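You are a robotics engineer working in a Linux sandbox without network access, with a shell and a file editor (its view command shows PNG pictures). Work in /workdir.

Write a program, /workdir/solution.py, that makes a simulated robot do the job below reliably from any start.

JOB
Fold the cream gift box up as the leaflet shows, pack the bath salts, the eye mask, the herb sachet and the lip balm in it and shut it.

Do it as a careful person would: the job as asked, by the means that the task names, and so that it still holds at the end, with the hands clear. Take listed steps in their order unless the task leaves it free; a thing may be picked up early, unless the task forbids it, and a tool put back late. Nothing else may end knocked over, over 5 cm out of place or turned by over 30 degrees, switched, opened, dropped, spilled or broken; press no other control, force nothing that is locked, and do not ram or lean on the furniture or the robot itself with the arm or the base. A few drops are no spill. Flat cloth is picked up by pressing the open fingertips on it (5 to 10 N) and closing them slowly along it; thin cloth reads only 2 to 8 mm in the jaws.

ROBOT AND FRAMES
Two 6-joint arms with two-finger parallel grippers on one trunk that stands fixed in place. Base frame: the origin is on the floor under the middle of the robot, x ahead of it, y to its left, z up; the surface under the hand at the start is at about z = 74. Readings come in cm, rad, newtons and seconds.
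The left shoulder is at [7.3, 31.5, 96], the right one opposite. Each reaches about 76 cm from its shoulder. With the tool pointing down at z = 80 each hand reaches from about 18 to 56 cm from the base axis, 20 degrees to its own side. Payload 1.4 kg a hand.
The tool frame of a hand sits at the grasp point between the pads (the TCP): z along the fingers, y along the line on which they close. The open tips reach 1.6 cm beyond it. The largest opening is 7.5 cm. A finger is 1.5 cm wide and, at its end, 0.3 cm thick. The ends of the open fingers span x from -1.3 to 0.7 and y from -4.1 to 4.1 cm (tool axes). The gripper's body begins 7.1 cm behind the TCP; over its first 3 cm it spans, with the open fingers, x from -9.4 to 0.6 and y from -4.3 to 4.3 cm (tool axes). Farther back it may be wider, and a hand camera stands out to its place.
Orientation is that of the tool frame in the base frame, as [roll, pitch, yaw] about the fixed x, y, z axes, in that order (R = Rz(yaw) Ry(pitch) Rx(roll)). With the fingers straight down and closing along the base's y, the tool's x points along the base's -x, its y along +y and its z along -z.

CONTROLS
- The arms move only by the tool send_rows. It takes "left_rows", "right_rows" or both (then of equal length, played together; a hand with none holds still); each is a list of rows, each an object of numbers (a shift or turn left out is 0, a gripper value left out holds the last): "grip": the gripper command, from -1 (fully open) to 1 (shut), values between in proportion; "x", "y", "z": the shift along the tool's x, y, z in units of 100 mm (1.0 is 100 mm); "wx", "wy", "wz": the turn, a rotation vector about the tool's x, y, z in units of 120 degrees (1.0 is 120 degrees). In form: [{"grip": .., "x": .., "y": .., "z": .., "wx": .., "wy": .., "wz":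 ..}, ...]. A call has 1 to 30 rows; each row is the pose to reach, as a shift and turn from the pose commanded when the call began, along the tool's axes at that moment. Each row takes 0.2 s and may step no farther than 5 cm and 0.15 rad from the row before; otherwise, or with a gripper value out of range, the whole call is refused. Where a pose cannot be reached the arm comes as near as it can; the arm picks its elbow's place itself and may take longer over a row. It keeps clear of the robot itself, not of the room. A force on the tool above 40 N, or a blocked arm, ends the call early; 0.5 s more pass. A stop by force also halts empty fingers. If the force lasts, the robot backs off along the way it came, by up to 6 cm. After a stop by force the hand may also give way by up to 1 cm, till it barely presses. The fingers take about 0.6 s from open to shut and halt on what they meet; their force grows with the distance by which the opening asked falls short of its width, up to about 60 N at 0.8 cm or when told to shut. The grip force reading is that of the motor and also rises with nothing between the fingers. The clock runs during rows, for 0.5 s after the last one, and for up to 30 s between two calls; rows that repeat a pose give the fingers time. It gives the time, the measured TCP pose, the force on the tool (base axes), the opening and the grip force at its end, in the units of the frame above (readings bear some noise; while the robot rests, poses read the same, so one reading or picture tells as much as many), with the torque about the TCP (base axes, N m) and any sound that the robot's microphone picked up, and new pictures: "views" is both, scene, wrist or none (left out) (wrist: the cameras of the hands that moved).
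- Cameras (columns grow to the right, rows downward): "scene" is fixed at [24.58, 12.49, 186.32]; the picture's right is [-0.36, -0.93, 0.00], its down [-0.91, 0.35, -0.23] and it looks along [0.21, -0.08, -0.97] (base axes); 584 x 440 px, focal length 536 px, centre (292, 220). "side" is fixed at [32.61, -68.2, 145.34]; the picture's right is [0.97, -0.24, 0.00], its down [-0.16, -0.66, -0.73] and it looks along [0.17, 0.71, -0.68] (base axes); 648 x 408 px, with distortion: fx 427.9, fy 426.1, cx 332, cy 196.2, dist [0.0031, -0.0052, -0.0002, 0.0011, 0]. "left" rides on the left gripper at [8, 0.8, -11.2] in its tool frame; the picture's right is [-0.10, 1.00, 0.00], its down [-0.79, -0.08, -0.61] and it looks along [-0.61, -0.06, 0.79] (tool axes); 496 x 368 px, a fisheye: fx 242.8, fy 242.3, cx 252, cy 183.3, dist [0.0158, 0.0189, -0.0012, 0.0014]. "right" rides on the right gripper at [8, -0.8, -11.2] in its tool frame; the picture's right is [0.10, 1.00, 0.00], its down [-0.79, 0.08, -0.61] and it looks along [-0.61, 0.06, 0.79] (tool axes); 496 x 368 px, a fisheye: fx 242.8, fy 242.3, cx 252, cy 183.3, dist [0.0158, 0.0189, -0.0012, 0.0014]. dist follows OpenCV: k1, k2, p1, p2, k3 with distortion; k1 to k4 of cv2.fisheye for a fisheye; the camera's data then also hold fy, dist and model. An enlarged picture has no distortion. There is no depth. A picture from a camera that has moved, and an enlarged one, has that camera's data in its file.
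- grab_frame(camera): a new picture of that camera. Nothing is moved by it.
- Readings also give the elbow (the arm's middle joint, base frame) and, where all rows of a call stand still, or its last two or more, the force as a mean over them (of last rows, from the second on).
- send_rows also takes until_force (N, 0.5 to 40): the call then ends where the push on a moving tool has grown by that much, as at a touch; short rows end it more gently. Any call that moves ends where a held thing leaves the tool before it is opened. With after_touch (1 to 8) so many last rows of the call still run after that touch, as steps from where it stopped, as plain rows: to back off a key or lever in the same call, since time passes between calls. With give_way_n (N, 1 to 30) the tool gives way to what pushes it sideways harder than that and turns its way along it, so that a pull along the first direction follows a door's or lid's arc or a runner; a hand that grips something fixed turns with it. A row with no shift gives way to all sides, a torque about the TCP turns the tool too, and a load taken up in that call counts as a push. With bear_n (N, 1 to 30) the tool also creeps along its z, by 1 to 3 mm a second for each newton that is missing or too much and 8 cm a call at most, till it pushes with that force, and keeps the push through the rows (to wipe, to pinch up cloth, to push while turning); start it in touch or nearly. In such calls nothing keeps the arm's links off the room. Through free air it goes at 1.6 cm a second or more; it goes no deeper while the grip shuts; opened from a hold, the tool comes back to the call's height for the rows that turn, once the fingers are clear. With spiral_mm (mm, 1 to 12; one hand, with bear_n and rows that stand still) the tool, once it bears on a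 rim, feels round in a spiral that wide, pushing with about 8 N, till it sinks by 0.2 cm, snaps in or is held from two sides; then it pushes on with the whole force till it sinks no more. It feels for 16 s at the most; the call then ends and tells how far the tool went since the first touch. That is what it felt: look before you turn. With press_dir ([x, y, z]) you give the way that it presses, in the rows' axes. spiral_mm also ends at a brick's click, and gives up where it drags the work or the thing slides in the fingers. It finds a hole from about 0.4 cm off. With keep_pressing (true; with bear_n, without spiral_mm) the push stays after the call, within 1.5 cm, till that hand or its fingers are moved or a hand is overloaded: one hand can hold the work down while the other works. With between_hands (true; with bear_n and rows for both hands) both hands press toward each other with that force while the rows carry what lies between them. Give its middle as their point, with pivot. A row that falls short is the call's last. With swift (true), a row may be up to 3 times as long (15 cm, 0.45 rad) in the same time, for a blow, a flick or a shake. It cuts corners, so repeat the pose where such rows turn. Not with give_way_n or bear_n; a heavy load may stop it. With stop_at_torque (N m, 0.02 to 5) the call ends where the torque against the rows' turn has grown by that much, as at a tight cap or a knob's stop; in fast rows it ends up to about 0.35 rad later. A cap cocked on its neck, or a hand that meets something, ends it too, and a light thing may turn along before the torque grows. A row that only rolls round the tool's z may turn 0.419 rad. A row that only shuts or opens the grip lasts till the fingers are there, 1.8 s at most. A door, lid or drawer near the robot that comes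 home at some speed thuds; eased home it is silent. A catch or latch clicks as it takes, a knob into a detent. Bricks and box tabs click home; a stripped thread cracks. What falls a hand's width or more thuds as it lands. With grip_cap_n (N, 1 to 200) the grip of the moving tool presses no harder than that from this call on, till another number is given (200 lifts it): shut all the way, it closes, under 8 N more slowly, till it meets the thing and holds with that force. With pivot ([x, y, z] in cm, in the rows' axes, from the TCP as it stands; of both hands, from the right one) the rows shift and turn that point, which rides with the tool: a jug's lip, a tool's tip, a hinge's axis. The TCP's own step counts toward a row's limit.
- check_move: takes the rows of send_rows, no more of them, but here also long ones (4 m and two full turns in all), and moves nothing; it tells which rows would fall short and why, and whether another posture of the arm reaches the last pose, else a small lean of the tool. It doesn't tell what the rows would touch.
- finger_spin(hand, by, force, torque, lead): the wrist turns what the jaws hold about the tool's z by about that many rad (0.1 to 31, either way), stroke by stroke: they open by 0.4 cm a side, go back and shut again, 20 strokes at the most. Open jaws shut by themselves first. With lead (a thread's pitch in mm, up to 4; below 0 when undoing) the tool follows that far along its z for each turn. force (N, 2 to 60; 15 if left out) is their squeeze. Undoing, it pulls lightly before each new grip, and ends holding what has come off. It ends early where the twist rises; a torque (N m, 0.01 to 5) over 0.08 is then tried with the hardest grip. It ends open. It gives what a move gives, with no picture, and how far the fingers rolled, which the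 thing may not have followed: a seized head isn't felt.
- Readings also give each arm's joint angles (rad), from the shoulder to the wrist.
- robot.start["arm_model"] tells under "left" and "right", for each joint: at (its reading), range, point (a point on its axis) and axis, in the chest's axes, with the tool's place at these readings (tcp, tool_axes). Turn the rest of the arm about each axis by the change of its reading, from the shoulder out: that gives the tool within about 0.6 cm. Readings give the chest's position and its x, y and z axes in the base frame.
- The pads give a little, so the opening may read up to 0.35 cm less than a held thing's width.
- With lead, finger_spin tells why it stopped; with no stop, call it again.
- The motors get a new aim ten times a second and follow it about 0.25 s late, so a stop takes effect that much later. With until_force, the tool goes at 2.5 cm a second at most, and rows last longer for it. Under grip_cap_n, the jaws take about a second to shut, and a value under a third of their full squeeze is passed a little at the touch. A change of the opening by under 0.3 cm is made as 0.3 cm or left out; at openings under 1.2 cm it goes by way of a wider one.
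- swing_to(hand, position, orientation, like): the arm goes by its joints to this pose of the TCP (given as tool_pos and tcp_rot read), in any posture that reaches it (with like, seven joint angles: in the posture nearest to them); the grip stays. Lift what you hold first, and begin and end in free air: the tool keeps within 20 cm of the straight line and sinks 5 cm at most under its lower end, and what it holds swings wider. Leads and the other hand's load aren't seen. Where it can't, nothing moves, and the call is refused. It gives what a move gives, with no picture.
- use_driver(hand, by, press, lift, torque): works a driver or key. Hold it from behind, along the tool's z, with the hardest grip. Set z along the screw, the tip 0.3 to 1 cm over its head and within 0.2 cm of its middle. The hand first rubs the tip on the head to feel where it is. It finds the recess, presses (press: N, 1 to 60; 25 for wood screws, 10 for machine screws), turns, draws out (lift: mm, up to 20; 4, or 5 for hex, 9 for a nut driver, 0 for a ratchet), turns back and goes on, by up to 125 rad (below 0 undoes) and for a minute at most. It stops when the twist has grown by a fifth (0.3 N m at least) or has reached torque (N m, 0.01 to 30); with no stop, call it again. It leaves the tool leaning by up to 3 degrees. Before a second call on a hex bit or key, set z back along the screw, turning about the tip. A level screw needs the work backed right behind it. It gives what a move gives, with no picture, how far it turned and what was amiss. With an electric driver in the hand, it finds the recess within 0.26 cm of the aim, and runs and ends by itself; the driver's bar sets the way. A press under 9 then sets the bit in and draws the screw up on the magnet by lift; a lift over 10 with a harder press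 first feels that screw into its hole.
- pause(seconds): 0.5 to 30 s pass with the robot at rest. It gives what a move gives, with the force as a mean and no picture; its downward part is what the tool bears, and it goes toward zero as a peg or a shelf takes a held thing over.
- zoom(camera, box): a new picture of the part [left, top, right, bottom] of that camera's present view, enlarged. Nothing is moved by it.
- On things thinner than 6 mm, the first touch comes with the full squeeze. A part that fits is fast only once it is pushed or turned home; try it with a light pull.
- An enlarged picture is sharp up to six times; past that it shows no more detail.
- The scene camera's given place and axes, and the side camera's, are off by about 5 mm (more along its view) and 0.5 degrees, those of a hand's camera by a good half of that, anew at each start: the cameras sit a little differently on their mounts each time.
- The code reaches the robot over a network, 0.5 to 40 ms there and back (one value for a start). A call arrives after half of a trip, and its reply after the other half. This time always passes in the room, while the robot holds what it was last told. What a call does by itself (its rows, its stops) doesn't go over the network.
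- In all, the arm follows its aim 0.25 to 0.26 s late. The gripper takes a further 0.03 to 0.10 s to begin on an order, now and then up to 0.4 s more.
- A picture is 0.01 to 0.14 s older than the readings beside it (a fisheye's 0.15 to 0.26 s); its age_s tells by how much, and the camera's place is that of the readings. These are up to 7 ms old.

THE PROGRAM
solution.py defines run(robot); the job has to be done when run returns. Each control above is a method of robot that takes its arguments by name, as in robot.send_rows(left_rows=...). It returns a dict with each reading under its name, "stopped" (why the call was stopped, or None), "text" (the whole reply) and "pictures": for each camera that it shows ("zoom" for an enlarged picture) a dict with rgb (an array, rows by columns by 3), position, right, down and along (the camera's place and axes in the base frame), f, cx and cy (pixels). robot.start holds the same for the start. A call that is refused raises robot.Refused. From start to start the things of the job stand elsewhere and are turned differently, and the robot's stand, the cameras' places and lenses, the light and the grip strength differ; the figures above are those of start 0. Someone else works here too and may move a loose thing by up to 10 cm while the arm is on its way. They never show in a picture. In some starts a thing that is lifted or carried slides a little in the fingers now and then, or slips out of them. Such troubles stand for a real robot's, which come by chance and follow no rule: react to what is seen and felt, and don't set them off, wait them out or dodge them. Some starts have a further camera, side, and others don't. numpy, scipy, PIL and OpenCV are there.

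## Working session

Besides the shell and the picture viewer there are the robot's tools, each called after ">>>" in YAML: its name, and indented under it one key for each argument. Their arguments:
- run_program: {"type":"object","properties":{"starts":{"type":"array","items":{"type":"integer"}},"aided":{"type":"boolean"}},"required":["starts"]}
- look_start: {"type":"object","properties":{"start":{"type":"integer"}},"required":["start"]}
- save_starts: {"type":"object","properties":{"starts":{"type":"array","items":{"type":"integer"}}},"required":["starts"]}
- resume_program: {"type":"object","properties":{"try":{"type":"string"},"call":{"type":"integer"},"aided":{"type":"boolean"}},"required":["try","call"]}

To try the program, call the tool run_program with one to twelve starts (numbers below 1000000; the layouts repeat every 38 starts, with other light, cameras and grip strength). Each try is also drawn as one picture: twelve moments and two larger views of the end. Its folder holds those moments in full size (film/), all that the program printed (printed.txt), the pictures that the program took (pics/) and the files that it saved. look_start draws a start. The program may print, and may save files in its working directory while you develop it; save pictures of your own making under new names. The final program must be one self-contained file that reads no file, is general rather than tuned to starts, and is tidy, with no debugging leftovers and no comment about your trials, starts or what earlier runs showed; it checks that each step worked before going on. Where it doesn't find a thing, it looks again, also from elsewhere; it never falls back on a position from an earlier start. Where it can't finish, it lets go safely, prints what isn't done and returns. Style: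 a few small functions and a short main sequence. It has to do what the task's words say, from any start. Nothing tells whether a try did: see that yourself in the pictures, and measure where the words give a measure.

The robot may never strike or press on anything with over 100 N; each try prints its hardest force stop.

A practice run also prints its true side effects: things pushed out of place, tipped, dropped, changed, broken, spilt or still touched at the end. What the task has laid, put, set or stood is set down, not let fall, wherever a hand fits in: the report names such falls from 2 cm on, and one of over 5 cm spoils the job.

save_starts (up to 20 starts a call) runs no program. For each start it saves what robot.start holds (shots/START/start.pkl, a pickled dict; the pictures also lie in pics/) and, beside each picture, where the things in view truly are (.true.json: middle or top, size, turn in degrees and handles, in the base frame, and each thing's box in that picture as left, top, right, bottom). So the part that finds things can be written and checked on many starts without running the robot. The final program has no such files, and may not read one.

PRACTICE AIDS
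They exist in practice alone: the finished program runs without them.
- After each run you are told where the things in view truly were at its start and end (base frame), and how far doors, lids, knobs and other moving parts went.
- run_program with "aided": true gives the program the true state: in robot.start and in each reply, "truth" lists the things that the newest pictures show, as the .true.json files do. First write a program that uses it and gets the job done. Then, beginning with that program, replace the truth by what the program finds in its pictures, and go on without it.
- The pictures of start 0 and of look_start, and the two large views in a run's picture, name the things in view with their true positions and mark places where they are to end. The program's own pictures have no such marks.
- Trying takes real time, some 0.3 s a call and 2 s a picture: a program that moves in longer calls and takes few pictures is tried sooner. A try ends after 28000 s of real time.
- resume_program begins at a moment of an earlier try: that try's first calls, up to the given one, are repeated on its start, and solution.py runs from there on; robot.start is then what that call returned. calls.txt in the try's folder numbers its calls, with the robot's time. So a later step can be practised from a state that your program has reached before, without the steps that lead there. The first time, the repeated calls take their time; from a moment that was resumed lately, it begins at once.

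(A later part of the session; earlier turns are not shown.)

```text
== check 536 t=984
== pack 693 t=1181
== shut 768 t=1296
== home 780 t=1324

start 442: the program ran to its end; ended at 1534 s after 892 calls; force stops 0; side effects: none; picture: runs/105_start442/film.png
truly, at the start (base frame, cm): cream gift box middle [53.6, -25.0, 74.1], turned 148.0 degrees; bath salts middle [50.0, 8.6, 76.2], turned -87.0 degrees; cream gift box inside top [53.5, -25.1, 74.3], turned 148.0 degrees; eye mask middle [57.6, 8.2, 76.1], turned -92.0 degrees; herb sachet middle [72.8, 8.3, 76.1], turned -93.0 degrees; lip balm middle [65.2, 8.6, 76.2], turned -86.0 degrees; cream gift box right side middle [44.2, -19.1, 74.1], turned to 0.0 degrees (shut 90.0, open 0.0); cream gift box right back ear middle [38.7, -27.9, 74.1], turned to 0.0 degrees (shut 90.0, open 0.0); cream gift box right front ear middle [49.8, -10.2, 74.1], turned to -0.0 degrees (shut 90.0, open 0.0); cream gift box right lid wing middle [34.2, -37.1, 74.1], turned to 0.0 degrees (shut 90.0, open 0.0); cream gift box back wall middle [48.1, -33.8, 74.1], turned to -0.0 degrees (shut 90.0, open 0.0); gift board middle [61.4, 8.6, 74.6], turned -90.0 degrees; cream gift box front wall middle [59.1, -16.2, 74.1], turned to -0.0 degrees (shut 90.0, open 0.0); cream gift box lid middle [42.9, -42.1, 74.1], turned to -0.0 degrees (shut 90.0, open 0.0); cream gift box wall top middle [60.6, -13.8, 74.1], turned to -0.0 degrees (shut 90.0, open 0.0); cream gift box inner wall middle [62.1, -11.5, 74.1], turned to -0.0 degrees (shut 90.0, open 0.0)
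truly, at the end (base frame, cm): cream gift box middle [46.6, -9.4, 74.1], turned 143.0 degrees; bath salts middle [41.3, -9.8, 75.3], turned -38.0 degrees; cream gift box inside top [46.5, -9.5, 74.3], turned 143.0 degrees; eye mask middle [48.0, -14.5, 75.2], turned -38.0 degrees; herb sachet middle [45.5, -4.9, 75.2], turned -38.0 degrees; lip balm middle [52.0, -9.8, 75.3], turned -38.0 degrees; cream gift box back wall middle [41.7, -15.8, 76.6], turned to 87.6 degrees (shut 90.0, open 0.0); cream gift box left back ear middle [46.7, -19.0, 76.6], turned to 89.4 degrees (shut 90.0, open 0.0); cream gift box right back ear middle [37.3, -11.9, 76.6], turned to 89.4 degrees (shut 90.0, open 0.0); cream gift box lid middle [46.2, -10.0, 78.7], turned to 95.0 degrees (shut 90.0, open 0.0); cream gift box left lid wing middle [52.9, -14.8, 76.8], turned to 88.7 degrees (shut 90.0, open 0.0); cream gift box left side middle [53.5, -14.7, 76.6], turned to 89.7 degrees (shut 90.0, open 0.0); cream gift box right lid wing middle [39.7, -4.8, 76.8], turned to 87.9 degrees (shut 90.0, open 0.0)
truly, parts that move: cream gift box right side turns from 90 (shut) to 0 (open) degrees: 0 at the start, -1.1 to 138.5 on the way, 89.8 at the end; cream gift box right back ear turns from 90 (shut) to 0 (open) degrees: 0 at the start, -8.3 to 151.6 on the way, 89.4 at the end; cream gift box right front ear turns from 90 (shut) to 0 (open) degrees: -0 at the start, -8.3 to 144.4 on the way, 89.6 at the end; cream gift box right lid wing turns from 90 (shut) to 0 (open) degrees: 0 at the start, 0 to 152.1 on the way, 87.9 at the end; cream gift box back wall turns from 90 (shut) to 0 (open) degrees: -0 at the start, -1.6 to 90.5 on the way, 87.6 at the end; cream gift box front wall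 turns from 90 (shut) to 0 (open) degrees: -0 at the start, -8.1 to 91.9 on the way, 89.5 at the end; cream gift box lid turns from 90 (shut) to 0 (open) degrees: -0 at the start, -1.1 to 95 on the way, 95 at the end; cream gift box wall top turns from 90 (shut) to 0 (open) degrees: -0 at the start, -0.2 to 81.4 on the way, 81.1 at the end
== survey 0 t=0
== ready 29 t=49
== sides 173 t=265
== ears 281 t=501
Taking it up again: the left arm can't reach that far
Taking it up again: the left arm can't reach that far
== up 387 t=692
== front 506 t=898
== back 544 t=971
== lid 640 t=1176
== check 640 t=1176
== pack 796 t=1372
== shut 880 t=1506
== home 892 t=1534

start 420: the program ran to its end; ended at 1445 s after 813 calls; force stops 0; side effects: none; picture: runs/105_start420/film.png
truly, at the start (base frame, cm): cream gift box middle [36.0, -15.1, 74.1], turned -164.0 degrees; bath salts middle [57.3, 29.4, 76.2], turned 161.0 degrees; cream gift box inside top [36.0, -15.3, 74.3], turned -164.0 degrees; eye mask middle [54.1, 22.5, 76.1], turned 156.0 degrees; herb sachet middle [48.6, 8.4, 76.1], turned 155.0 degrees; lip balm middle [51.7, 15.3, 76.2], turned 162.0 degrees; cream gift box right front ear middle [22.4, -8.1, 74.1], turned to -0.0 degrees (shut 90.0, open 0.0); cream gift box front wall middle [33.1, -5.1, 74.1], turned to -0.0 degrees (shut 90.0, open 0.0); cream gift box wall top middle [32.3, -2.5, 74.1], turned to -0.0 degrees (shut 90.0, open 0.0); cream gift box inner wall middle [31.6, 0.2, 74.1], turned to 0.0 degrees (shut 90.0, open 0.0); cream gift box right side middle [25.3, -18.2, 74.1], turned to 0.0 degrees (shut 90.0, open 0.0); cream gift box left front ear middle [43.7, -1.9, 74.1], turned to -0.0 degrees (shut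 90.0, open 0.0); cream gift box left side middle [46.7, -12.0, 74.1], turned to 0.0 degrees (shut 90.0, open 0.0); cream gift box right back ear middle [28.2, -28.1, 74.1], turned to 0.0 degrees (shut 90.0, open 0.0); cream gift box back wall middle [38.8, -25.1, 74.1], turned to -0.0 degrees (shut 90.0, open 0.0); cream gift box left back ear middle [49.5, -21.9, 74.1], turned to 0.0 degrees (shut 90.0, open 0.0)
truly, at the end (base frame, cm): cream gift box middle [42.6, -7.1, 74.1], turned 141.0 degrees; bath salts middle [47.2, -7.0, 75.3], turned 141.0 degrees; cream gift box inside top [42.5, -7.3, 74.3], turned 141.0 degrees; eye mask middle [41.4, -2.0, 75.2], turned 141.0 degrees; herb sachet middle [43.2, -11.7, 75.2], turned 141.0 degrees; lip balm middle [37.6, -7.1, 75.3], turned 141.0 degrees; cream gift box left back ear middle [42.4, -16.8, 76.6], turned to 89.4 degrees (shut 90.0, open 0.0); cream gift box back wall middle [37.6, -13.4, 76.6], turned to 87.6 degrees (shut 90.0, open 0.0); cream gift box right back ear middle [33.2, -9.3, 76.6], turned to 89.5 degrees (shut 90.0, open 0.0); cream gift box left lid wing middle [48.7, -12.7, 76.8], turned to 88.7 degrees (shut 90.0, open 0.0); cream gift box lid middle [42.2, -7.7, 78.7], turned to 95.0 degrees (shut 90.0, open 0.0); cream gift box left side middle [49.3, -12.6, 76.6], turned to 89.7 degrees (shut 90.0, open 0.0); gift board middle [53.1, 18.8, 74.6], turned 158.0 degrees
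truly, parts that move: cream gift box right front ear turns from 90 (shut) to 0 (open) degrees: -0 at the start, -6.3 to 148.1 on the way, 89.6 at the end; cream gift box front wall turns from 90 (shut) to 0 (open) degrees: -0 at the start, -8 to 90.5 on the way, 89.5 at the end; cream gift box wall top turns from 90 (shut) to 0 (open) degrees: -0 at the start, -0.2 to 81.5 on the way, 81.2 at the end; cream gift box inner wall turns from 90 (shut) to 0 (open) degrees: 0 at the start, 0 to 123.5 on the way, 97.9 at the end; cream gift box right side turns from 90 (shut) to 0 (open) degrees: 0 at the start, 0 to 137.6 on the way, 89.7 at the end; cream gift box left front ear turns from 90 (shut) to 0 (open) degrees: -0 at the start, -10.9 to 133.8 on the way, 89.6 at the end; cream gift box left side turns from 90 (shut) to 0 (open) degrees: 0 at the start, 0 to 139.8 on the way, 89.7 at the end; cream gift box right back ear turns from 90 (shut) to 0 (open) degrees: 0 at the start, -6.2 to 144.4 on the way, 89.5 at the end
== survey 0 t=0
== ready 29 t=51
== sides 162 t=258
== ears 280 t=510
== up 349 t=637
== front 451 t=822
== back 485 t=892
== lid 563 t=1078
== check 563 t=1078
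== pack 682 t=1225
Taking it up again: the box isn't as it was left
== shut 800 t=1416
== home 812 t=1445

start 423: the program ran to its end; ended at 1385 s after 777 calls; force stops 0; side effects: none; picture: runs/105_start423/film.png
truly, at the start (base frame, cm): cream gift box middle [42.6, -17.1, 74.1], turned 142.0 degrees; bath salts middle [56.5, 17.0, 76.2], turned 76.0 degrees; cream gift box inside top [42.5, -17.2, 74.3], turned 142.0 degrees; eye mask middle [49.3, 19.6, 76.1], turned 71.0 degrees; herb sachet middle [34.8, 24.0, 76.1], turned 70.0 degrees; lip balm middle [41.9, 21.4, 76.2], turned 77.0 degrees; gift board middle [45.6, 20.3, 74.6], turned 73.0 degrees; cream gift box right side middle [33.9, -10.2, 74.1], turned to 0.0 degrees (shut 90.0, open 0.0); cream gift box right back ear middle [27.5, -18.3, 74.1], turned to 0.0 degrees (shut 90.0, open 0.0); cream gift box right front ear middle [40.5, -1.9, 74.1], turned to -0.0 degrees (shut 90.0, open 0.0); cream gift box right lid wing middle [22.0, -26.9, 74.1], turned to 0.0 degrees (shut 90.0, open 0.0); cream gift box back wall middle [36.2, -25.2, 74.1], turned to -0.0 degrees (shut 90.0, open 0.0); cream gift box front wall middle [49.1, -8.9, 74.1], turned to -0.0 degrees (shut 90.0, open 0.0); cream gift box lid middle [30.1, -32.9, 74.1], turned to -0.0 degrees (shut 90.0, open 0.0); cream gift box wall top middle [50.8, -6.7, 74.1], turned to -0.0 degrees (shut 90.0, open 0.0); cream gift box inner wall middle [52.5, -4.6, 74.1], turned to 0.0 degrees (shut 90.0, open 0.0)
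truly, at the end (base frame, cm): cream gift box middle [42.1, -8.9, 74.1], turned 142.0 degrees; bath salts middle [37.1, -8.9, 75.3], turned -38.0 degrees; cream gift box inside top [42.0, -9.1, 74.3], turned 142.0 degrees; eye mask middle [40.7, -4.0, 75.2], turned 142.0 degrees; herb sachet middle [42.7, -13.4, 75.2], turned -39.0 degrees; lip balm middle [47.2, -8.9, 75.3], turned 141.0 degrees; cream gift box left back ear middle [42.0, -18.6, 76.6], turned to 89.4 degrees (shut 90.0, open 0.0); cream gift box back wall middle [37.1, -15.3, 76.6], turned to 87.6 degrees (shut 90.0, open 0.0); gift board middle [45.6, 20.3, 74.6], turned 73.0 degrees; cream gift box right back ear middle [32.7, -11.3, 76.6], turned to 89.4 degrees (shut 90.0, open 0.0); cream gift box lid middle [41.6, -9.5, 78.7], turned to 95.0 degrees (shut 90.0, open 0.0); cream gift box left lid wing middle [48.2, -14.4, 76.8], turned to 88.7 degrees (shut 90.0, open 0.0); cream gift box left side middle [48.9, -14.3, 76.6], turned to 89.7 degrees (shut 90.0, open 0.0); cream gift box right lid wing middle [35.3, -4.2, 76.8], turned to 87.9 degrees (shut 90.0, open 0.0); cream gift box right side middle [35.2, -3.6, 76.6], turned to 89.7 degrees (shut 90.0, open 0.0)
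truly, parts that move: cream gift box right side turns from 90 (shut) to 0 (open) degrees: 0 at the start, 0 to 136.3 on the way, 89.7 at the end; cream gift box right back ear turns from 90 (shut) to 0 (open) degrees: 0 at the start, -3.6 to 150.3 on the way, 89.4 at the end; cream gift box right front ear turns from 90 (shut) to 0 (open) degrees: -0 at the start, -3.6 to 152.7 on the way, 89.6 at the end; cream gift box right lid wing turns from 90 (shut) to 0 (open) degrees: 0 at the start, 0 to 151.9 on the way, 87.9 at the end; cream gift box back wall turns from 90 (shut) to 0 (open) degrees: -0 at the start, -1.7 to 90.5 on the way, 87.6 at the end; cream gift box front wall turns from 90 (shut) to 0 (open) degrees: -0 at the start, -7.4 to 90.5 on the way, 89.5 at the end; cream gift box lid turns from 90 (shut) to 0 (open) degrees: -0 at the start, -0.6 to 95 on the way, 95 at the end; cream gift box wall top turns from 90 (shut) to 0 (open) degrees: -0 at the start, -0.3 to 80.8 on the way, 80.3 at the end
== survey 0 t=0
== ready 29 t=50
== sides 165 t=255
== ears 280 t=495
== up 347 t=627
== front 447 t=797
== back 489 t=883
== lid 562 t=1048
== check 562 t=1048
== pack 683 t=1222
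== shut 765 t=1356
== home 777 t=1385

start 424: the program ran to its end; ended at 1436 s after 789 calls; force stops 0; side effects: none; picture: runs/105_start424/film.png
truly, at the start (base frame, cm): cream gift box middle [40.0, -19.8, 74.1], turned 164.0 degrees; bath salts middle [53.9, 15.9, 76.2], turned 100.0 degrees; cream gift box inside top [39.9, -20.0, 74.3], turned 164.0 degrees; eye mask middle [46.4, 15.3, 76.1], turned 95.0 degrees; herb sachet middle [31.3, 13.4, 76.1], turned 94.0 degrees; lip balm middle [38.9, 14.0, 76.2], turned 101.0 degrees; cream gift box right side middle [29.3, -16.8, 74.1], turned to 0.0 degrees (shut 90.0, open 0.0); cream gift box front wall middle [42.8, -9.8, 74.1], turned to -0.0 degrees (shut 90.0, open 0.0); cream gift box right front ear middle [32.2, -6.7, 74.1], turned to -0.0 degrees (shut 90.0, open 0.0); cream gift box wall top middle [43.6, -7.2, 74.1], turned to -0.0 degrees (shut 90.0, open 0.0); cream gift box back wall middle [37.1, -29.8, 74.1], turned to -0.0 degrees (shut 90.0, open 0.0); cream gift box right back ear middle [26.5, -26.7, 74.1], turned to 0.0 degrees (shut 90.0, open 0.0); cream gift box inner wall middle [44.3, -4.5, 74.1], turned to 0.0 degrees (shut 90.0, open 0.0); cream gift box left side middle [50.7, -22.9, 74.1], turned to 0.0 degrees (shut 90.0, open 0.0); cream gift box left front ear middle [53.5, -12.8, 74.1], turned to -0.0 degrees (shut 90.0, open 0.0); cream gift box left back ear middle [47.8, -32.8, 74.1], turned to 0.0 degrees (shut 90.0, open 0.0)
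truly, at the end (base frame, cm): cream gift box middle [42.1, -9.1, 74.1], turned 142.0 degrees; bath salts middle [43.3, -13.8, 75.3], turned 143.0 degrees; cream gift box inside top [42.0, -9.2, 74.3], turned 142.0 degrees; eye mask middle [40.6, -4.0, 75.2], turned 142.0 degrees; herb sachet middle [46.7, -9.1, 75.2], turned -38.0 degrees; lip balm middle [37.2, -9.2, 75.3], turned 142.0 degrees; cream gift box left back ear middle [42.1, -18.7, 76.6], turned to 89.4 degrees (shut 90.0, open 0.0); cream gift box back wall middle [37.2, -15.4, 76.6], turned to 87.6 degrees (shut 90.0, open 0.0); cream gift box right back ear middle [32.8, -11.5, 76.6], turned to 89.4 degrees (shut 90.0, open 0.0); gift board middle [42.7, 14.5, 74.6], turned 97.0 degrees; cream gift box lid middle [41.7, -9.6, 78.7], turned to 95.0 degrees (shut 90.0, open 0.0); cream gift box left lid wing middle [48.3, -14.5, 76.8], turned to 88.8 degrees (shut 90.0, open 0.0); cream gift box left side middle [49.0, -14.4, 76.6], turned to 89.7 degrees (shut 90.0, open 0.0); cream gift box right lid wing middle [35.3, -4.4, 76.8], turned to 88.3 degrees (shut 90.0, open 0.0); cream gift box right side middle [35.2, -3.8, 76.6], turned to 89.7 degrees (shut 90.0, open 0.0)
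truly, parts that move: cream gift box right side turns from 90 (shut) to 0 (open) degrees: 0 at the start, 0 to 138.7 on the way, 89.7 at the end; cream gift box front wall turns from 90 (shut) to 0 (open) degrees: -0 at the start, -4.3 to 90.6 on the way, 89.5 at the end; cream gift box right front ear turns from 90 (shut) to 0 (open) degrees: -0 at the start, -8.6 to 148.7 on the way, 89.6 at the end; cream gift box wall top turns from 90 (shut) to 0 (open) degrees: -0 at the start, -0.2 to 80.5 on the way, 80.2 at the end; cream gift box back wall turns from 90 (shut) to 0 (open) degrees: -0 at the start, -1.6 to 90.5 on the way, 87.6 at the end; cream gift box right back ear turns from 90 (shut) to 0 (open) degrees: 0 at the start, -8.6 to 151.2 on the way, 89.4 at the end; cream gift box inner wall turns from 90 (shut) to 0 (open) degrees: 0 at the start, 0 to 126.4 on the way, 98.9 at the end; cream gift box left side turns from 90 (shut) to 0 (open) degrees: 0 at the start, 0 to 138.6 on the way, 89.7 at the end
== survey 0 t=0
== ready 29 t=49
== sides 167 t=267
== ears 279 t=508
== up 346 t=639
Taking it up again: a move was stopped: row 2 (row 2: the arm would meet the other arm; short by 0.3 cm and 0.035 rad)
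== front 459 t=839
== back 505 t=931
== lid 582 t=1112
== check 582 t=1112
== pack 695 t=1273
== shut 777 t=1406
== home 789 t=1436

start 425: the program ran to its end; ended at 1472 s after 840 calls; force stops 0; side effects: none; picture: runs/105_start425/film.png
truly, at the start (base frame, cm): cream gift box middle [51.0, -16.0, 74.1], turned 176.0 degrees; bath salts middle [51.1, 16.9, 76.2], turned -62.0 degrees; cream gift box inside top [51.0, -16.2, 74.3], turned 176.0 degrees; eye mask middle [58.2, 19.7, 76.1], turned -67.0 degrees; herb sachet middle [71.9, 26.2, 76.1], turned -68.0 degrees; lip balm middle [64.9, 23.3, 76.2], turned -61.0 degrees; cream gift box right side middle [40.0, -15.2, 74.1], turned to 0.0 degrees (shut 90.0, open 0.0); cream gift box right front ear middle [40.7, -4.7, 74.1], turned to -0.0 degrees (shut 90.0, open 0.0); cream gift box right back ear middle [39.2, -25.5, 74.1], turned to 0.0 degrees (shut 90.0, open 0.0); cream gift box front wall middle [51.8, -5.7, 74.1], turned to -0.0 degrees (shut 90.0, open 0.0); cream gift box wall top middle [52.0, -2.9, 74.1], turned to -0.0 degrees (shut 90.0, open 0.0); cream gift box back wall middle [50.3, -26.4, 74.1], turned to -0.0 degrees (shut 90.0, open 0.0); cream gift box right lid wing middle [39.5, -35.8, 74.1], turned to 0.0 degrees (shut 90.0, open 0.0); cream gift box inner wall middle [52.2, -0.1, 74.1], turned to 0.0 degrees (shut 90.0, open 0.0); cream gift box lid middle [49.6, -36.2, 74.1], turned to 0.0 degrees (shut 90.0, open 0.0); cream gift box left side middle [62.1, -16.8, 74.1], turned to 0.0 degrees (shut 90.0, open 0.0)
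truly, at the end (base frame, cm): cream gift box middle [38.7, -4.6, 74.1], turned 169.0 degrees; bath salts middle [34.1, -7.0, 75.3], turned -11.0 degrees; cream gift box inside top [38.7, -4.8, 74.3], turned 169.0 degrees; eye mask middle [41.9, -8.1, 75.2], turned -11.0 degrees; herb sachet middle [35.7, -0.5, 75.2], turned -11.0 degrees; lip balm middle [43.1, -2.3, 75.3], turned -12.0 degrees; cream gift box right back ear middle [31.5, -10.9, 76.6], turned to 89.4 degrees (shut 90.0, open 0.0); cream gift box back wall middle [37.2, -12.5, 76.6], turned to 87.6 degrees (shut 90.0, open 0.0); cream gift box left back ear middle [43.1, -13.2, 76.6], turned to 89.4 degrees (shut 90.0, open 0.0); cream gift box right front ear middle [34.6, 3.9, 76.6], turned to 89.6 degrees (shut 90.0, open 0.0); cream gift box lid middle [38.6, -5.3, 78.7], turned to 95.0 degrees (shut 90.0, open 0.0); cream gift box right lid wing middle [30.5, -3.5, 76.8], turned to 88.1 degrees (shut 90.0, open 0.0); cream gift box right side middle [30.2, -2.9, 76.6], turned to 89.7 degrees (shut 90.0, open 0.0); cream gift box wall top middle [40.2, 2.8, 79.1], turned to 79.0 degrees (shut 90.0, open 0.0)
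truly, parts that move: cream gift box right side turns from 90 (shut) to 0 (open) degrees: 0 at the start, 0 to 136.9 on the way, 89.7 at the end; cream gift box right front ear turns from 90 (shut) to 0 (open) degrees: -0 at the start, -4.9 to 150.2 on the way, 89.6 at the end; cream gift box right back ear turns from 90 (shut) to 0 (open) degrees: 0 at the start, -4.9 to 145.1 on the way, 89.4 at the end; cream gift box front wall turns from 90 (shut) to 0 (open) degrees: -0 at the start, -2.8 to 90.6 on the way, 89.5 at the end; cream gift box wall top turns from 90 (shut) to 0 (open) degrees: -0 at the start, -0.2 to 79.9 on the way, 79 at the end; cream gift box back wall turns from 90 (shut) to 0 (open) degrees: -0 at the start, -1.7 to 90.5 on the way, 87.6 at the end; cream gift box right lid wing turns from 90 (shut) to 0 (open) degrees: 0 at the start, -0.2 to 152.4 on the way, 88.1 at the end; cream gift box inner wall turns from 90 (shut) to 0 (open) degrees: 0 at the start, 0 to 123.6 on the way, 100 at the end
== survey 0 t=0
== ready 29 t=47
== sides 176 t=267
== ears 295 t=522
== up 348 t=610
Taking it up again: a move was stopped: row 2 (row 2: the arm would meet the other arm; short by 0.6 cm and 0.087 rad)
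== front 439 t=770
== back 473 t=839
== lid 583 t=1089
== check 583 t=1089
== pack 716 t=1262
Taking it up again: the box isn't as it was left
== shut 831 t=1446
== home 840 t=1472

start 427: the program ran to its end; ended at 1283 s after 730 calls; force stops 0; side effects: none; picture: runs/105_start427/film.png
truly, at the start (base frame, cm): cream gift box middle [49.5, -14.8, 74.1], turned -143.0 degrees; bath salts middle [50.3, 33.1, 76.2], turned -176.0 degrees; cream gift box inside top [49.6, -15.0, 74.3], turned -143.0 degrees; eye mask middle [50.0, 25.5, 76.1], turned 179.0 degrees; herb sachet middle [50.2, 10.3, 76.1], turned 178.0 degrees; lip balm middle [50.5, 17.9, 76.2], turned -175.0 degrees; cream gift box right front ear middle [34.3, -13.2, 74.1], turned to -0.0 degrees (shut 90.0, open 0.0); cream gift box inner wall middle [39.9, -2.1, 74.1], turned to 0.0 degrees (shut 90.0, open 0.0); cream gift box wall top middle [41.6, -4.3, 74.1], turned to -0.0 degrees (shut 90.0, open 0.0); cream gift box front wall middle [43.2, -6.6, 74.1], turned to -0.0 degrees (shut 90.0, open 0.0); cream gift box right side middle [40.6, -21.5, 74.1], turned to 0.0 degrees (shut 90.0, open 0.0); cream gift box left front ear middle [52.0, 0.2, 74.1], turned to -0.0 degrees (shut 90.0, open 0.0); cream gift box right back ear middle [46.9, -29.8, 74.1], turned to 0.0 degrees (shut 90.0, open 0.0); cream gift box left side middle [58.4, -8.1, 74.1], turned to 0.0 degrees (shut 90.0, open 0.0); cream gift box back wall middle [55.8, -23.1, 74.1], turned to -0.0 degrees (shut 90.0, open 0.0); gift board middle [50.5, 21.7, 74.6], turned -179.0 degrees
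truly, at the end (base frame, cm): cream gift box middle [41.5, -9.4, 74.1], turned 142.0 degrees; bath salts middle [46.2, -8.9, 75.3], turned 141.0 degrees; cream gift box inside top [41.4, -9.5, 74.3], turned 142.0 degrees; eye mask middle [42.4, -13.9, 75.2], turned 142.0 degrees; herb sachet middle [40.4, -4.6, 75.2], turned 141.0 degrees; lip balm middle [36.7, -9.6, 75.3], turned 141.0 degrees; cream gift box left back ear middle [41.4, -19.0, 76.6], turned to 89.4 degrees (shut 90.0, open 0.0); cream gift box back wall middle [36.5, -15.7, 76.6], turned to 87.6 degrees (shut 90.0, open 0.0); cream gift box right back ear middle [32.1, -11.7, 76.6], turned to 89.5 degrees (shut 90.0, open 0.0); gift board middle [50.5, 21.6, 74.6], turned -179.0 degrees; cream gift box lid middle [41.0, -10.0, 78.7], turned to 95.0 degrees (shut 90.0, open 0.0); cream gift box left lid wing middle [47.6, -14.9, 76.8], turned to 88.6 degrees (shut 90.0, open 0.0); cream gift box left side middle [48.3, -14.8, 76.6], turned to 89.7 degrees (shut 90.0, open 0.0); cream gift box right lid wing middle [34.7, -4.6, 76.8], turned to 87.9 degrees (shut 90.0, open 0.0); cream gift box right side middle [34.7, -4.0, 76.6], turned to 89.7 degrees (shut 90.0, open 0.0)
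truly, parts that move: cream gift box right front ear turns from 90 (shut) to 0 (open) degrees: -0 at the start, -7.3 to 150.6 on the way, 89.6 at the end; cream gift box inner wall turns from 90 (shut) to 0 (open) degrees: 0 at the start, 0 to 126.3 on the way, 97.5 at the end; cream gift box wall top turns from 90 (shut) to 0 (open) degrees: -0 at the start, -0.2 to 82 on the way, 81.6 at the end; cream gift box front wall turns from 90 (shut) to 0 (open) degrees: -0 at the start, -7.1 to 90.5 on the way, 89.5 at the end; cream gift box right side turns from 90 (shut) to 0 (open) degrees: 0 at the start, 0 to 138 on the way, 89.7 at the end; cream gift box left front ear turns from 90 (shut) to 0 (open) degrees: -0 at the start, -27.9 to 136.6 on the way, 89.6 at the end; cream gift box right back ear turns from 90 (shut) to 0 (open) degrees: 0 at the start, -7.3 to 149.3 on the way, 89.5 at the end; cream gift box left side turns from 90 (shut) to 0 (open) degrees: 0 at the start, 0 to 146.8 on the way, 89.7 at the end
== survey 0 t=0
== ready 29 t=49
== sides 154 t=226
== ears 274 t=484
== up 343 t=612
== front 436 t=775
== back 471 t=844
== lid 545 t=1003
== check 545 t=1003
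== pack 643 t=1137
== shut 718 t=1253
== home 730 t=1282

start 430: the program ran to its end; ended at 1348 s after 745 calls; force stops 0; side effects: none; picture: runs/105_start430/film.png
truly, at the start (base frame, cm): cream gift box middle [45.4, -19.2, 74.1], turned 169.0 degrees; bath salts middle [37.4, 13.2, 76.2], turned -76.0 degrees; cream gift box inside top [45.4, -19.4, 74.3], turned 169.0 degrees; eye mask middle [44.9, 14.3, 76.1], turned -81.0 degrees; herb sachet middle [59.9, 17.2, 76.1], turned -82.0 degrees; lip balm middle [52.3, 16.1, 76.2], turned -75.0 degrees; cream gift box right side middle [34.5, -17.2, 74.1], turned to 0.0 degrees (shut 90.0, open 0.0); cream gift box right front ear middle [36.4, -6.9, 74.1], turned to -0.0 degrees (shut 90.0, open 0.0); cream gift box right back ear middle [32.6, -27.3, 74.1], turned to 0.0 degrees (shut 90.0, open 0.0); cream gift box front wall middle [47.3, -9.0, 74.1], turned to -0.0 degrees (shut 90.0, open 0.0); cream gift box wall top middle [47.8, -6.3, 74.1], turned to -0.0 degrees (shut 90.0, open 0.0); cream gift box inner wall middle [48.3, -3.6, 74.1], turned to 0.0 degrees (shut 90.0, open 0.0); cream gift box back wall middle [43.5, -29.4, 74.1], turned to -0.0 degrees (shut 90.0, open 0.0); cream gift box right lid wing middle [31.7, -37.6, 74.1], turned to 0.0 degrees (shut 90.0, open 0.0); cream gift box left side middle [56.3, -21.3, 74.1], turned to 0.0 degrees (shut 90.0, open 0.0); cream gift box left front ear middle [58.2, -10.9, 74.1], turned to -0.0 degrees (shut 90.0, open 0.0)
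truly, at the end (base frame, cm): cream gift box middle [43.5, -8.4, 74.1], turned 142.0 degrees; bath salts middle [48.1, -8.6, 75.3], turned 141.0 degrees; cream gift box inside top [43.4, -8.6, 74.3], turned 142.0 degrees; eye mask middle [42.2, -3.3, 75.2], turned -38.0 degrees; herb sachet middle [44.4, -12.8, 75.2], turned -37.0 degrees; lip balm middle [39.1, -8.8, 75.3], turned -37.0 degrees; cream gift box left back ear middle [43.5, -18.1, 76.6], turned to 89.5 degrees (shut 90.0, open 0.0); cream gift box back wall middle [38.6, -14.8, 76.6], turned to 87.6 degrees (shut 90.0, open 0.0); cream gift box right back ear middle [34.2, -10.8, 76.6], turned to 89.5 degrees (shut 90.0, open 0.0); cream gift box lid middle [43.1, -9.0, 78.7], turned to 95.0 degrees (shut 90.0, open 0.0); gift board middle [48.6, 15.4, 74.6], turned -79.0 degrees; cream gift box left lid wing middle [49.7, -13.9, 76.8], turned to 88.7 degrees (shut 90.0, open 0.0); cream gift box left side middle [50.4, -13.7, 76.6], turned to 89.7 degrees (shut 90.0, open 0.0); cream gift box right lid wing middle [36.7, -3.7, 76.8], turned to 88.1 degrees (shut 90.0, open 0.0); cream gift box right side middle [36.7, -3.1, 76.6], turned to 89.7 degrees (shut 90.0, open 0.0)
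truly, parts that move: cream gift box right side turns from 90 (shut) to 0 (open) degrees: 0 at the start, 0 to 136 on the way, 89.7 at the end; cream gift box right front ear turns from 90 (shut) to 0 (open) degrees: -0 at the start, -3.1 to 149.4 on the way, 89.6 at the end; cream gift box right back ear turns from 90 (shut) to 0 (open) degrees: 0 at the start, -3 to 147.9 on the way, 89.5 at the end; cream gift box front wall turns from 90 (shut) to 0 (open) degrees: -0 at the start, -4.5 to 90.6 on the way, 89.5 at the end; cream gift box wall top turns from 90 (shut) to 0 (open) degrees: -0 at the start, -0.2 to 81.4 on the way, 81.2 at the end; cream gift box inner wall turns from 90 (shut) to 0 (open) degrees: 0 at the start, 0 to 122.5 on the way, 97.9 at the end; cream gift box back wall turns from 90 (shut) to 0 (open) degrees: -0 at the start, -1.7 to 90.5 on the way, 87.6 at the end; cream gift box right lid wing turns from 90 (shut) to 0 (open) degrees: 0 at the start, 0 to 152.1 on the way, 88.1 at the end
== survey 0 t=0
== ready 29 t=48
== sides 161 t=260
== ears 280 t=517
== up 346 t=641
== front 441 t=811
== back 475 t=881
== lid 548 t=1045
== check 548 t=1045
== pack 658 t=1201
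== shut 733 t=1318
== home 745 t=1348

start 433: the program ran to its end; ended at 1379 s after 797 calls; force stops 0; side effects: none; picture: runs/105_start433/film.png
truly, at the start (base frame, cm): cream gift box middle [41.4, -5.6, 74.1], turned 176.0 degrees; bath salts middle [44.3, 23.8, 76.2], turned -63.0 degrees; cream gift box inside top [41.4, -5.8, 74.3], turned 176.0 degrees; eye mask middle [51.4, 26.5, 76.1], turned -68.0 degrees; herb sachet middle [65.3, 32.7, 76.1], turned -69.0 degrees; lip balm middle [58.2, 30.0, 76.2], turned -62.0 degrees; cream gift box right side middle [30.3, -4.8, 74.1], turned to -0.0 degrees (shut 90.0, open 0.0); cream gift box right back ear middle [29.5, -15.1, 74.1], turned to 0.0 degrees (shut 90.0, open 0.0); cream gift box right front ear middle [31.2, 5.7, 74.1], turned to -0.0 degrees (shut 90.0, open 0.0); cream gift box back wall middle [40.6, -16.0, 74.1], turned to -0.0 degrees (shut 90.0, open 0.0); cream gift box front wall middle [42.2, 4.7, 74.1], turned to -0.0 degrees (shut 90.0, open 0.0); cream gift box wall top middle [42.4, 7.5, 74.1], turned to -0.0 degrees (shut 90.0, open 0.0); cream gift box right lid wing middle [29.8, -25.3, 74.1], turned to 0.0 degrees (shut 90.0, open 0.0); cream gift box inner wall middle [42.7, 10.2, 74.1], turned to 0.0 degrees (shut 90.0, open 0.0); cream gift box lid middle [39.8, -25.8, 74.1], turned to 0.0 degrees (shut 90.0, open 0.0); cream gift box left side middle [52.5, -6.5, 74.1], turned to 0.0 degrees (shut 90.0, open 0.0)
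truly, at the end (base frame, cm): cream gift box middle [41.6, -8.2, 74.1], turned 140.0 degrees; bath salts middle [36.1, -8.0, 75.3], turned -41.0 degrees; cream gift box inside top [41.4, -8.3, 74.3], turned 140.0 degrees; eye mask middle [40.4, -3.1, 75.2], turned -39.0 degrees; herb sachet middle [46.2, -8.1, 75.2], turned -40.0 degrees; lip balm middle [42.3, -13.0, 75.3], turned -40.0 degrees; cream gift box left back ear middle [41.2, -17.8, 76.6], turned to 89.4 degrees (shut 90.0, open 0.0); cream gift box back wall middle [36.4, -14.3, 76.6], turned to 87.6 degrees (shut 90.0, open 0.0); cream gift box right back ear middle [32.1, -10.2, 76.6], turned to 89.4 degrees (shut 90.0, open 0.0); gift board middle [54.8, 28.4, 74.6], turned -66.0 degrees; cream gift box left lid wing middle [47.6, -13.8, 76.8], turned to 88.1 degrees (shut 90.0, open 0.0); cream gift box lid middle [41.1, -8.7, 78.7], turned to 95.0 degrees (shut 90.0, open 0.0); cream gift box left side middle [48.2, -13.7, 76.6], turned to 89.7 degrees (shut 90.0, open 0.0); cream gift box right lid wing middle [34.9, -3.2, 76.8], turned to 88.0 degrees (shut 90.0, open 0.0)
truly, parts that move: cream gift box right side turns from 90 (shut) to 0 (open) degrees: -0 at the start, -0 to 138.5 on the way, 89.7 at the end; cream gift box right back ear turns from 90 (shut) to 0 (open) degrees: 0 at the start, -8.3 to 146.4 on the way, 89.4 at the end; cream gift box right front ear turns from 90 (shut) to 0 (open) degrees: -0 at the start, -8.3 to 149.8 on the way, 89.6 at the end; cream gift box back wall turns from 90 (shut) to 0 (open) degrees: -0 at the start, -1.7 to 90.5 on the way, 87.6 at the end; cream gift box front wall turns from 90 (shut) to 0 (open) degrees: -0 at the start, -6.8 to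 90.5 on the way, 89.5 at the end; cream gift box wall top turns from 90 (shut) to 0 (open) degrees: -0 at the start, -0.2 to 81.8 on the way, 81.4 at the end; cream gift box right lid wing turns from 90 (shut) to 0 (open) degrees: 0 at the start, 0 to 152.2 on the way, 88 at the end; cream gift box inner wall turns from 90 (shut) to 0 (open) degrees: 0 at the start, 0 to 121 on the way, 97.6 at the end
== survey 0 t=0
== ready 29 t=52
== sides 162 t=253
== ears 282 t=511
== up 350 t=638
== front 454 t=813
== back 489 t=883
== lid 566 t=1047
== check 566 t=1047
== pack 710 t=1236
== shut 785 t=1350
== home 797 t=1379

start 449: the program ran to its end; ended at 1460 s after 839 calls; force stops 0; side effects: none; picture: runs/105_start449/film.png
truly, at the start (base frame, cm): cream gift box middle [52.5, -17.9, 74.1], turned 39.0 degrees; bath salts middle [50.3, 17.3, 76.2], turned -81.0 degrees; cream gift box inside top [52.4, -17.7, 74.3], turned 39.0 degrees; eye mask middle [57.9, 17.7, 76.1], turned -86.0 degrees; herb sachet middle [73.0, 19.3, 76.1], turned -87.0 degrees; lip balm middle [65.4, 18.9, 76.2], turned -80.0 degrees; cream gift box left lid wing middle [31.8, -8.1, 74.1], turned to 0.0 degrees (shut 90.0, open 0.0); cream gift box left back ear middle [37.4, -16.7, 74.1], turned to 0.0 degrees (shut 90.0, open 0.0); cream gift box lid middle [39.9, -2.1, 74.1], turned to 0.0 degrees (shut 90.0, open 0.0); cream gift box back wall middle [46.0, -9.8, 74.1], turned to -0.0 degrees (shut 90.0, open 0.0); cream gift box lid flap middle [34.0, 5.3, 74.1], turned to 0.0 degrees (shut 90.0, open 0.0); cream gift box left side middle [43.8, -24.8, 74.1], turned to -0.0 degrees (shut 90.0, open 0.0); cream gift box right lid wing middle [47.5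, 4.5, 74.1], turned to 0.0 degrees (shut 90.0, open 0.0); cream gift box right back ear middle [54.7, -2.9, 74.1], turned to 0.0 degrees (shut 90.0, open 0.0); cream gift box right side middle [61.2, -10.9, 74.1], turned to 0.0 degrees (shut 90.0, open 0.0); cream gift box left front ear middle [50.4, -33.0, 74.1], turned to -0.0 degrees (shut 90.0, open 0.0)
truly, at the end (base frame, cm): cream gift box middle [43.1, -8.4, 74.1], turned 146.0 degrees; bath salts middle [38.1, -9.1, 75.3], turned -33.0 degrees; cream gift box inside top [43.0, -8.5, 74.3], turned 146.0 degrees; eye mask middle [44.4, -12.7, 75.2], turned -34.0 degrees; herb sachet middle [47.9, -7.8, 75.2], turned -33.0 degrees; lip balm middle [41.9, -4.2, 75.3], turned -34.0 degrees; cream gift box back wall middle [38.7, -15.1, 76.6], turned to 87.6 degrees (shut 90.0, open 0.0); cream gift box left back ear middle [43.8, -18.0, 76.6], turned to 89.6 degrees (shut 90.0, open 0.0); cream gift box right back ear middle [34.0, -11.5, 76.6], turned to 89.6 degrees (shut 90.0, open 0.0); cream gift box lid middle [42.7, -9.0, 78.7], turned to 95.0 degrees (shut 90.0, open 0.0); cream gift box left lid wing middle [49.7, -13.4, 76.8], turned to 88.5 degrees (shut 90.0, open 0.0); cream gift box left side middle [50.3, -13.2, 76.6], turned to 89.7 degrees (shut 90.0, open 0.0); cream gift box right lid wing middle [36.0, -4.2, 76.8], turned to 89.4 degrees (shut 90.0, open 0.0); cream gift box right side middle [35.9, -3.6, 76.6], turned to 89.7 degrees (shut 90.0, open 0.0)
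truly, parts that move: cream gift box left lid wing turns from 90 (shut) to 0 (open) degrees: 0 at the start, 0 to 153.4 on the way, 88.5 at the end; cream gift box left back ear turns from 90 (shut) to 0 (open) degrees: 0 at the start, -2.8 to 148.7 on the way, 89.6 at the end; cream gift box lid turns from 90 (shut) to 0 (open) degrees: 0 at the start, -0.7 to 95 on the way, 95 at the end; cream gift box back wall turns from 90 (shut) to 0 (open) degrees: -0 at the start, -2.4 to 90.5 on the way, 87.6 at the end; cream gift box lid flap turns from 90 (shut) to 0 (open) degrees: 0 at the start, -10.2 to 114.8 on the way, 84.8 at the end; cream gift box left side turns from 90 (shut) to 0 (open) degrees: -0 at the start, -0 to 135.4 on the way, 89.7 at the end; cream gift box right lid wing turns from 90 (shut) to 0 (open) degrees: 0 at the start, -0.8 to 155.6 on the way, 89.4 at the end; cream gift box right back ear turns from 90 (shut) to 0 (open) degrees: 0 at the start, -14.1 to 153.4 on the way, 89.6 at the end
== survey 0 t=0
== ready 29 t=48
== sides 178 t=274
== ears 286 t=495
== up 354 t=626
== front 472 t=838
== back 509 t=910
== lid 608 t=1124
== check 608 t=1124
== pack 752 t=1316
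== shut 827 t=1432
== home 839 t=1460
```

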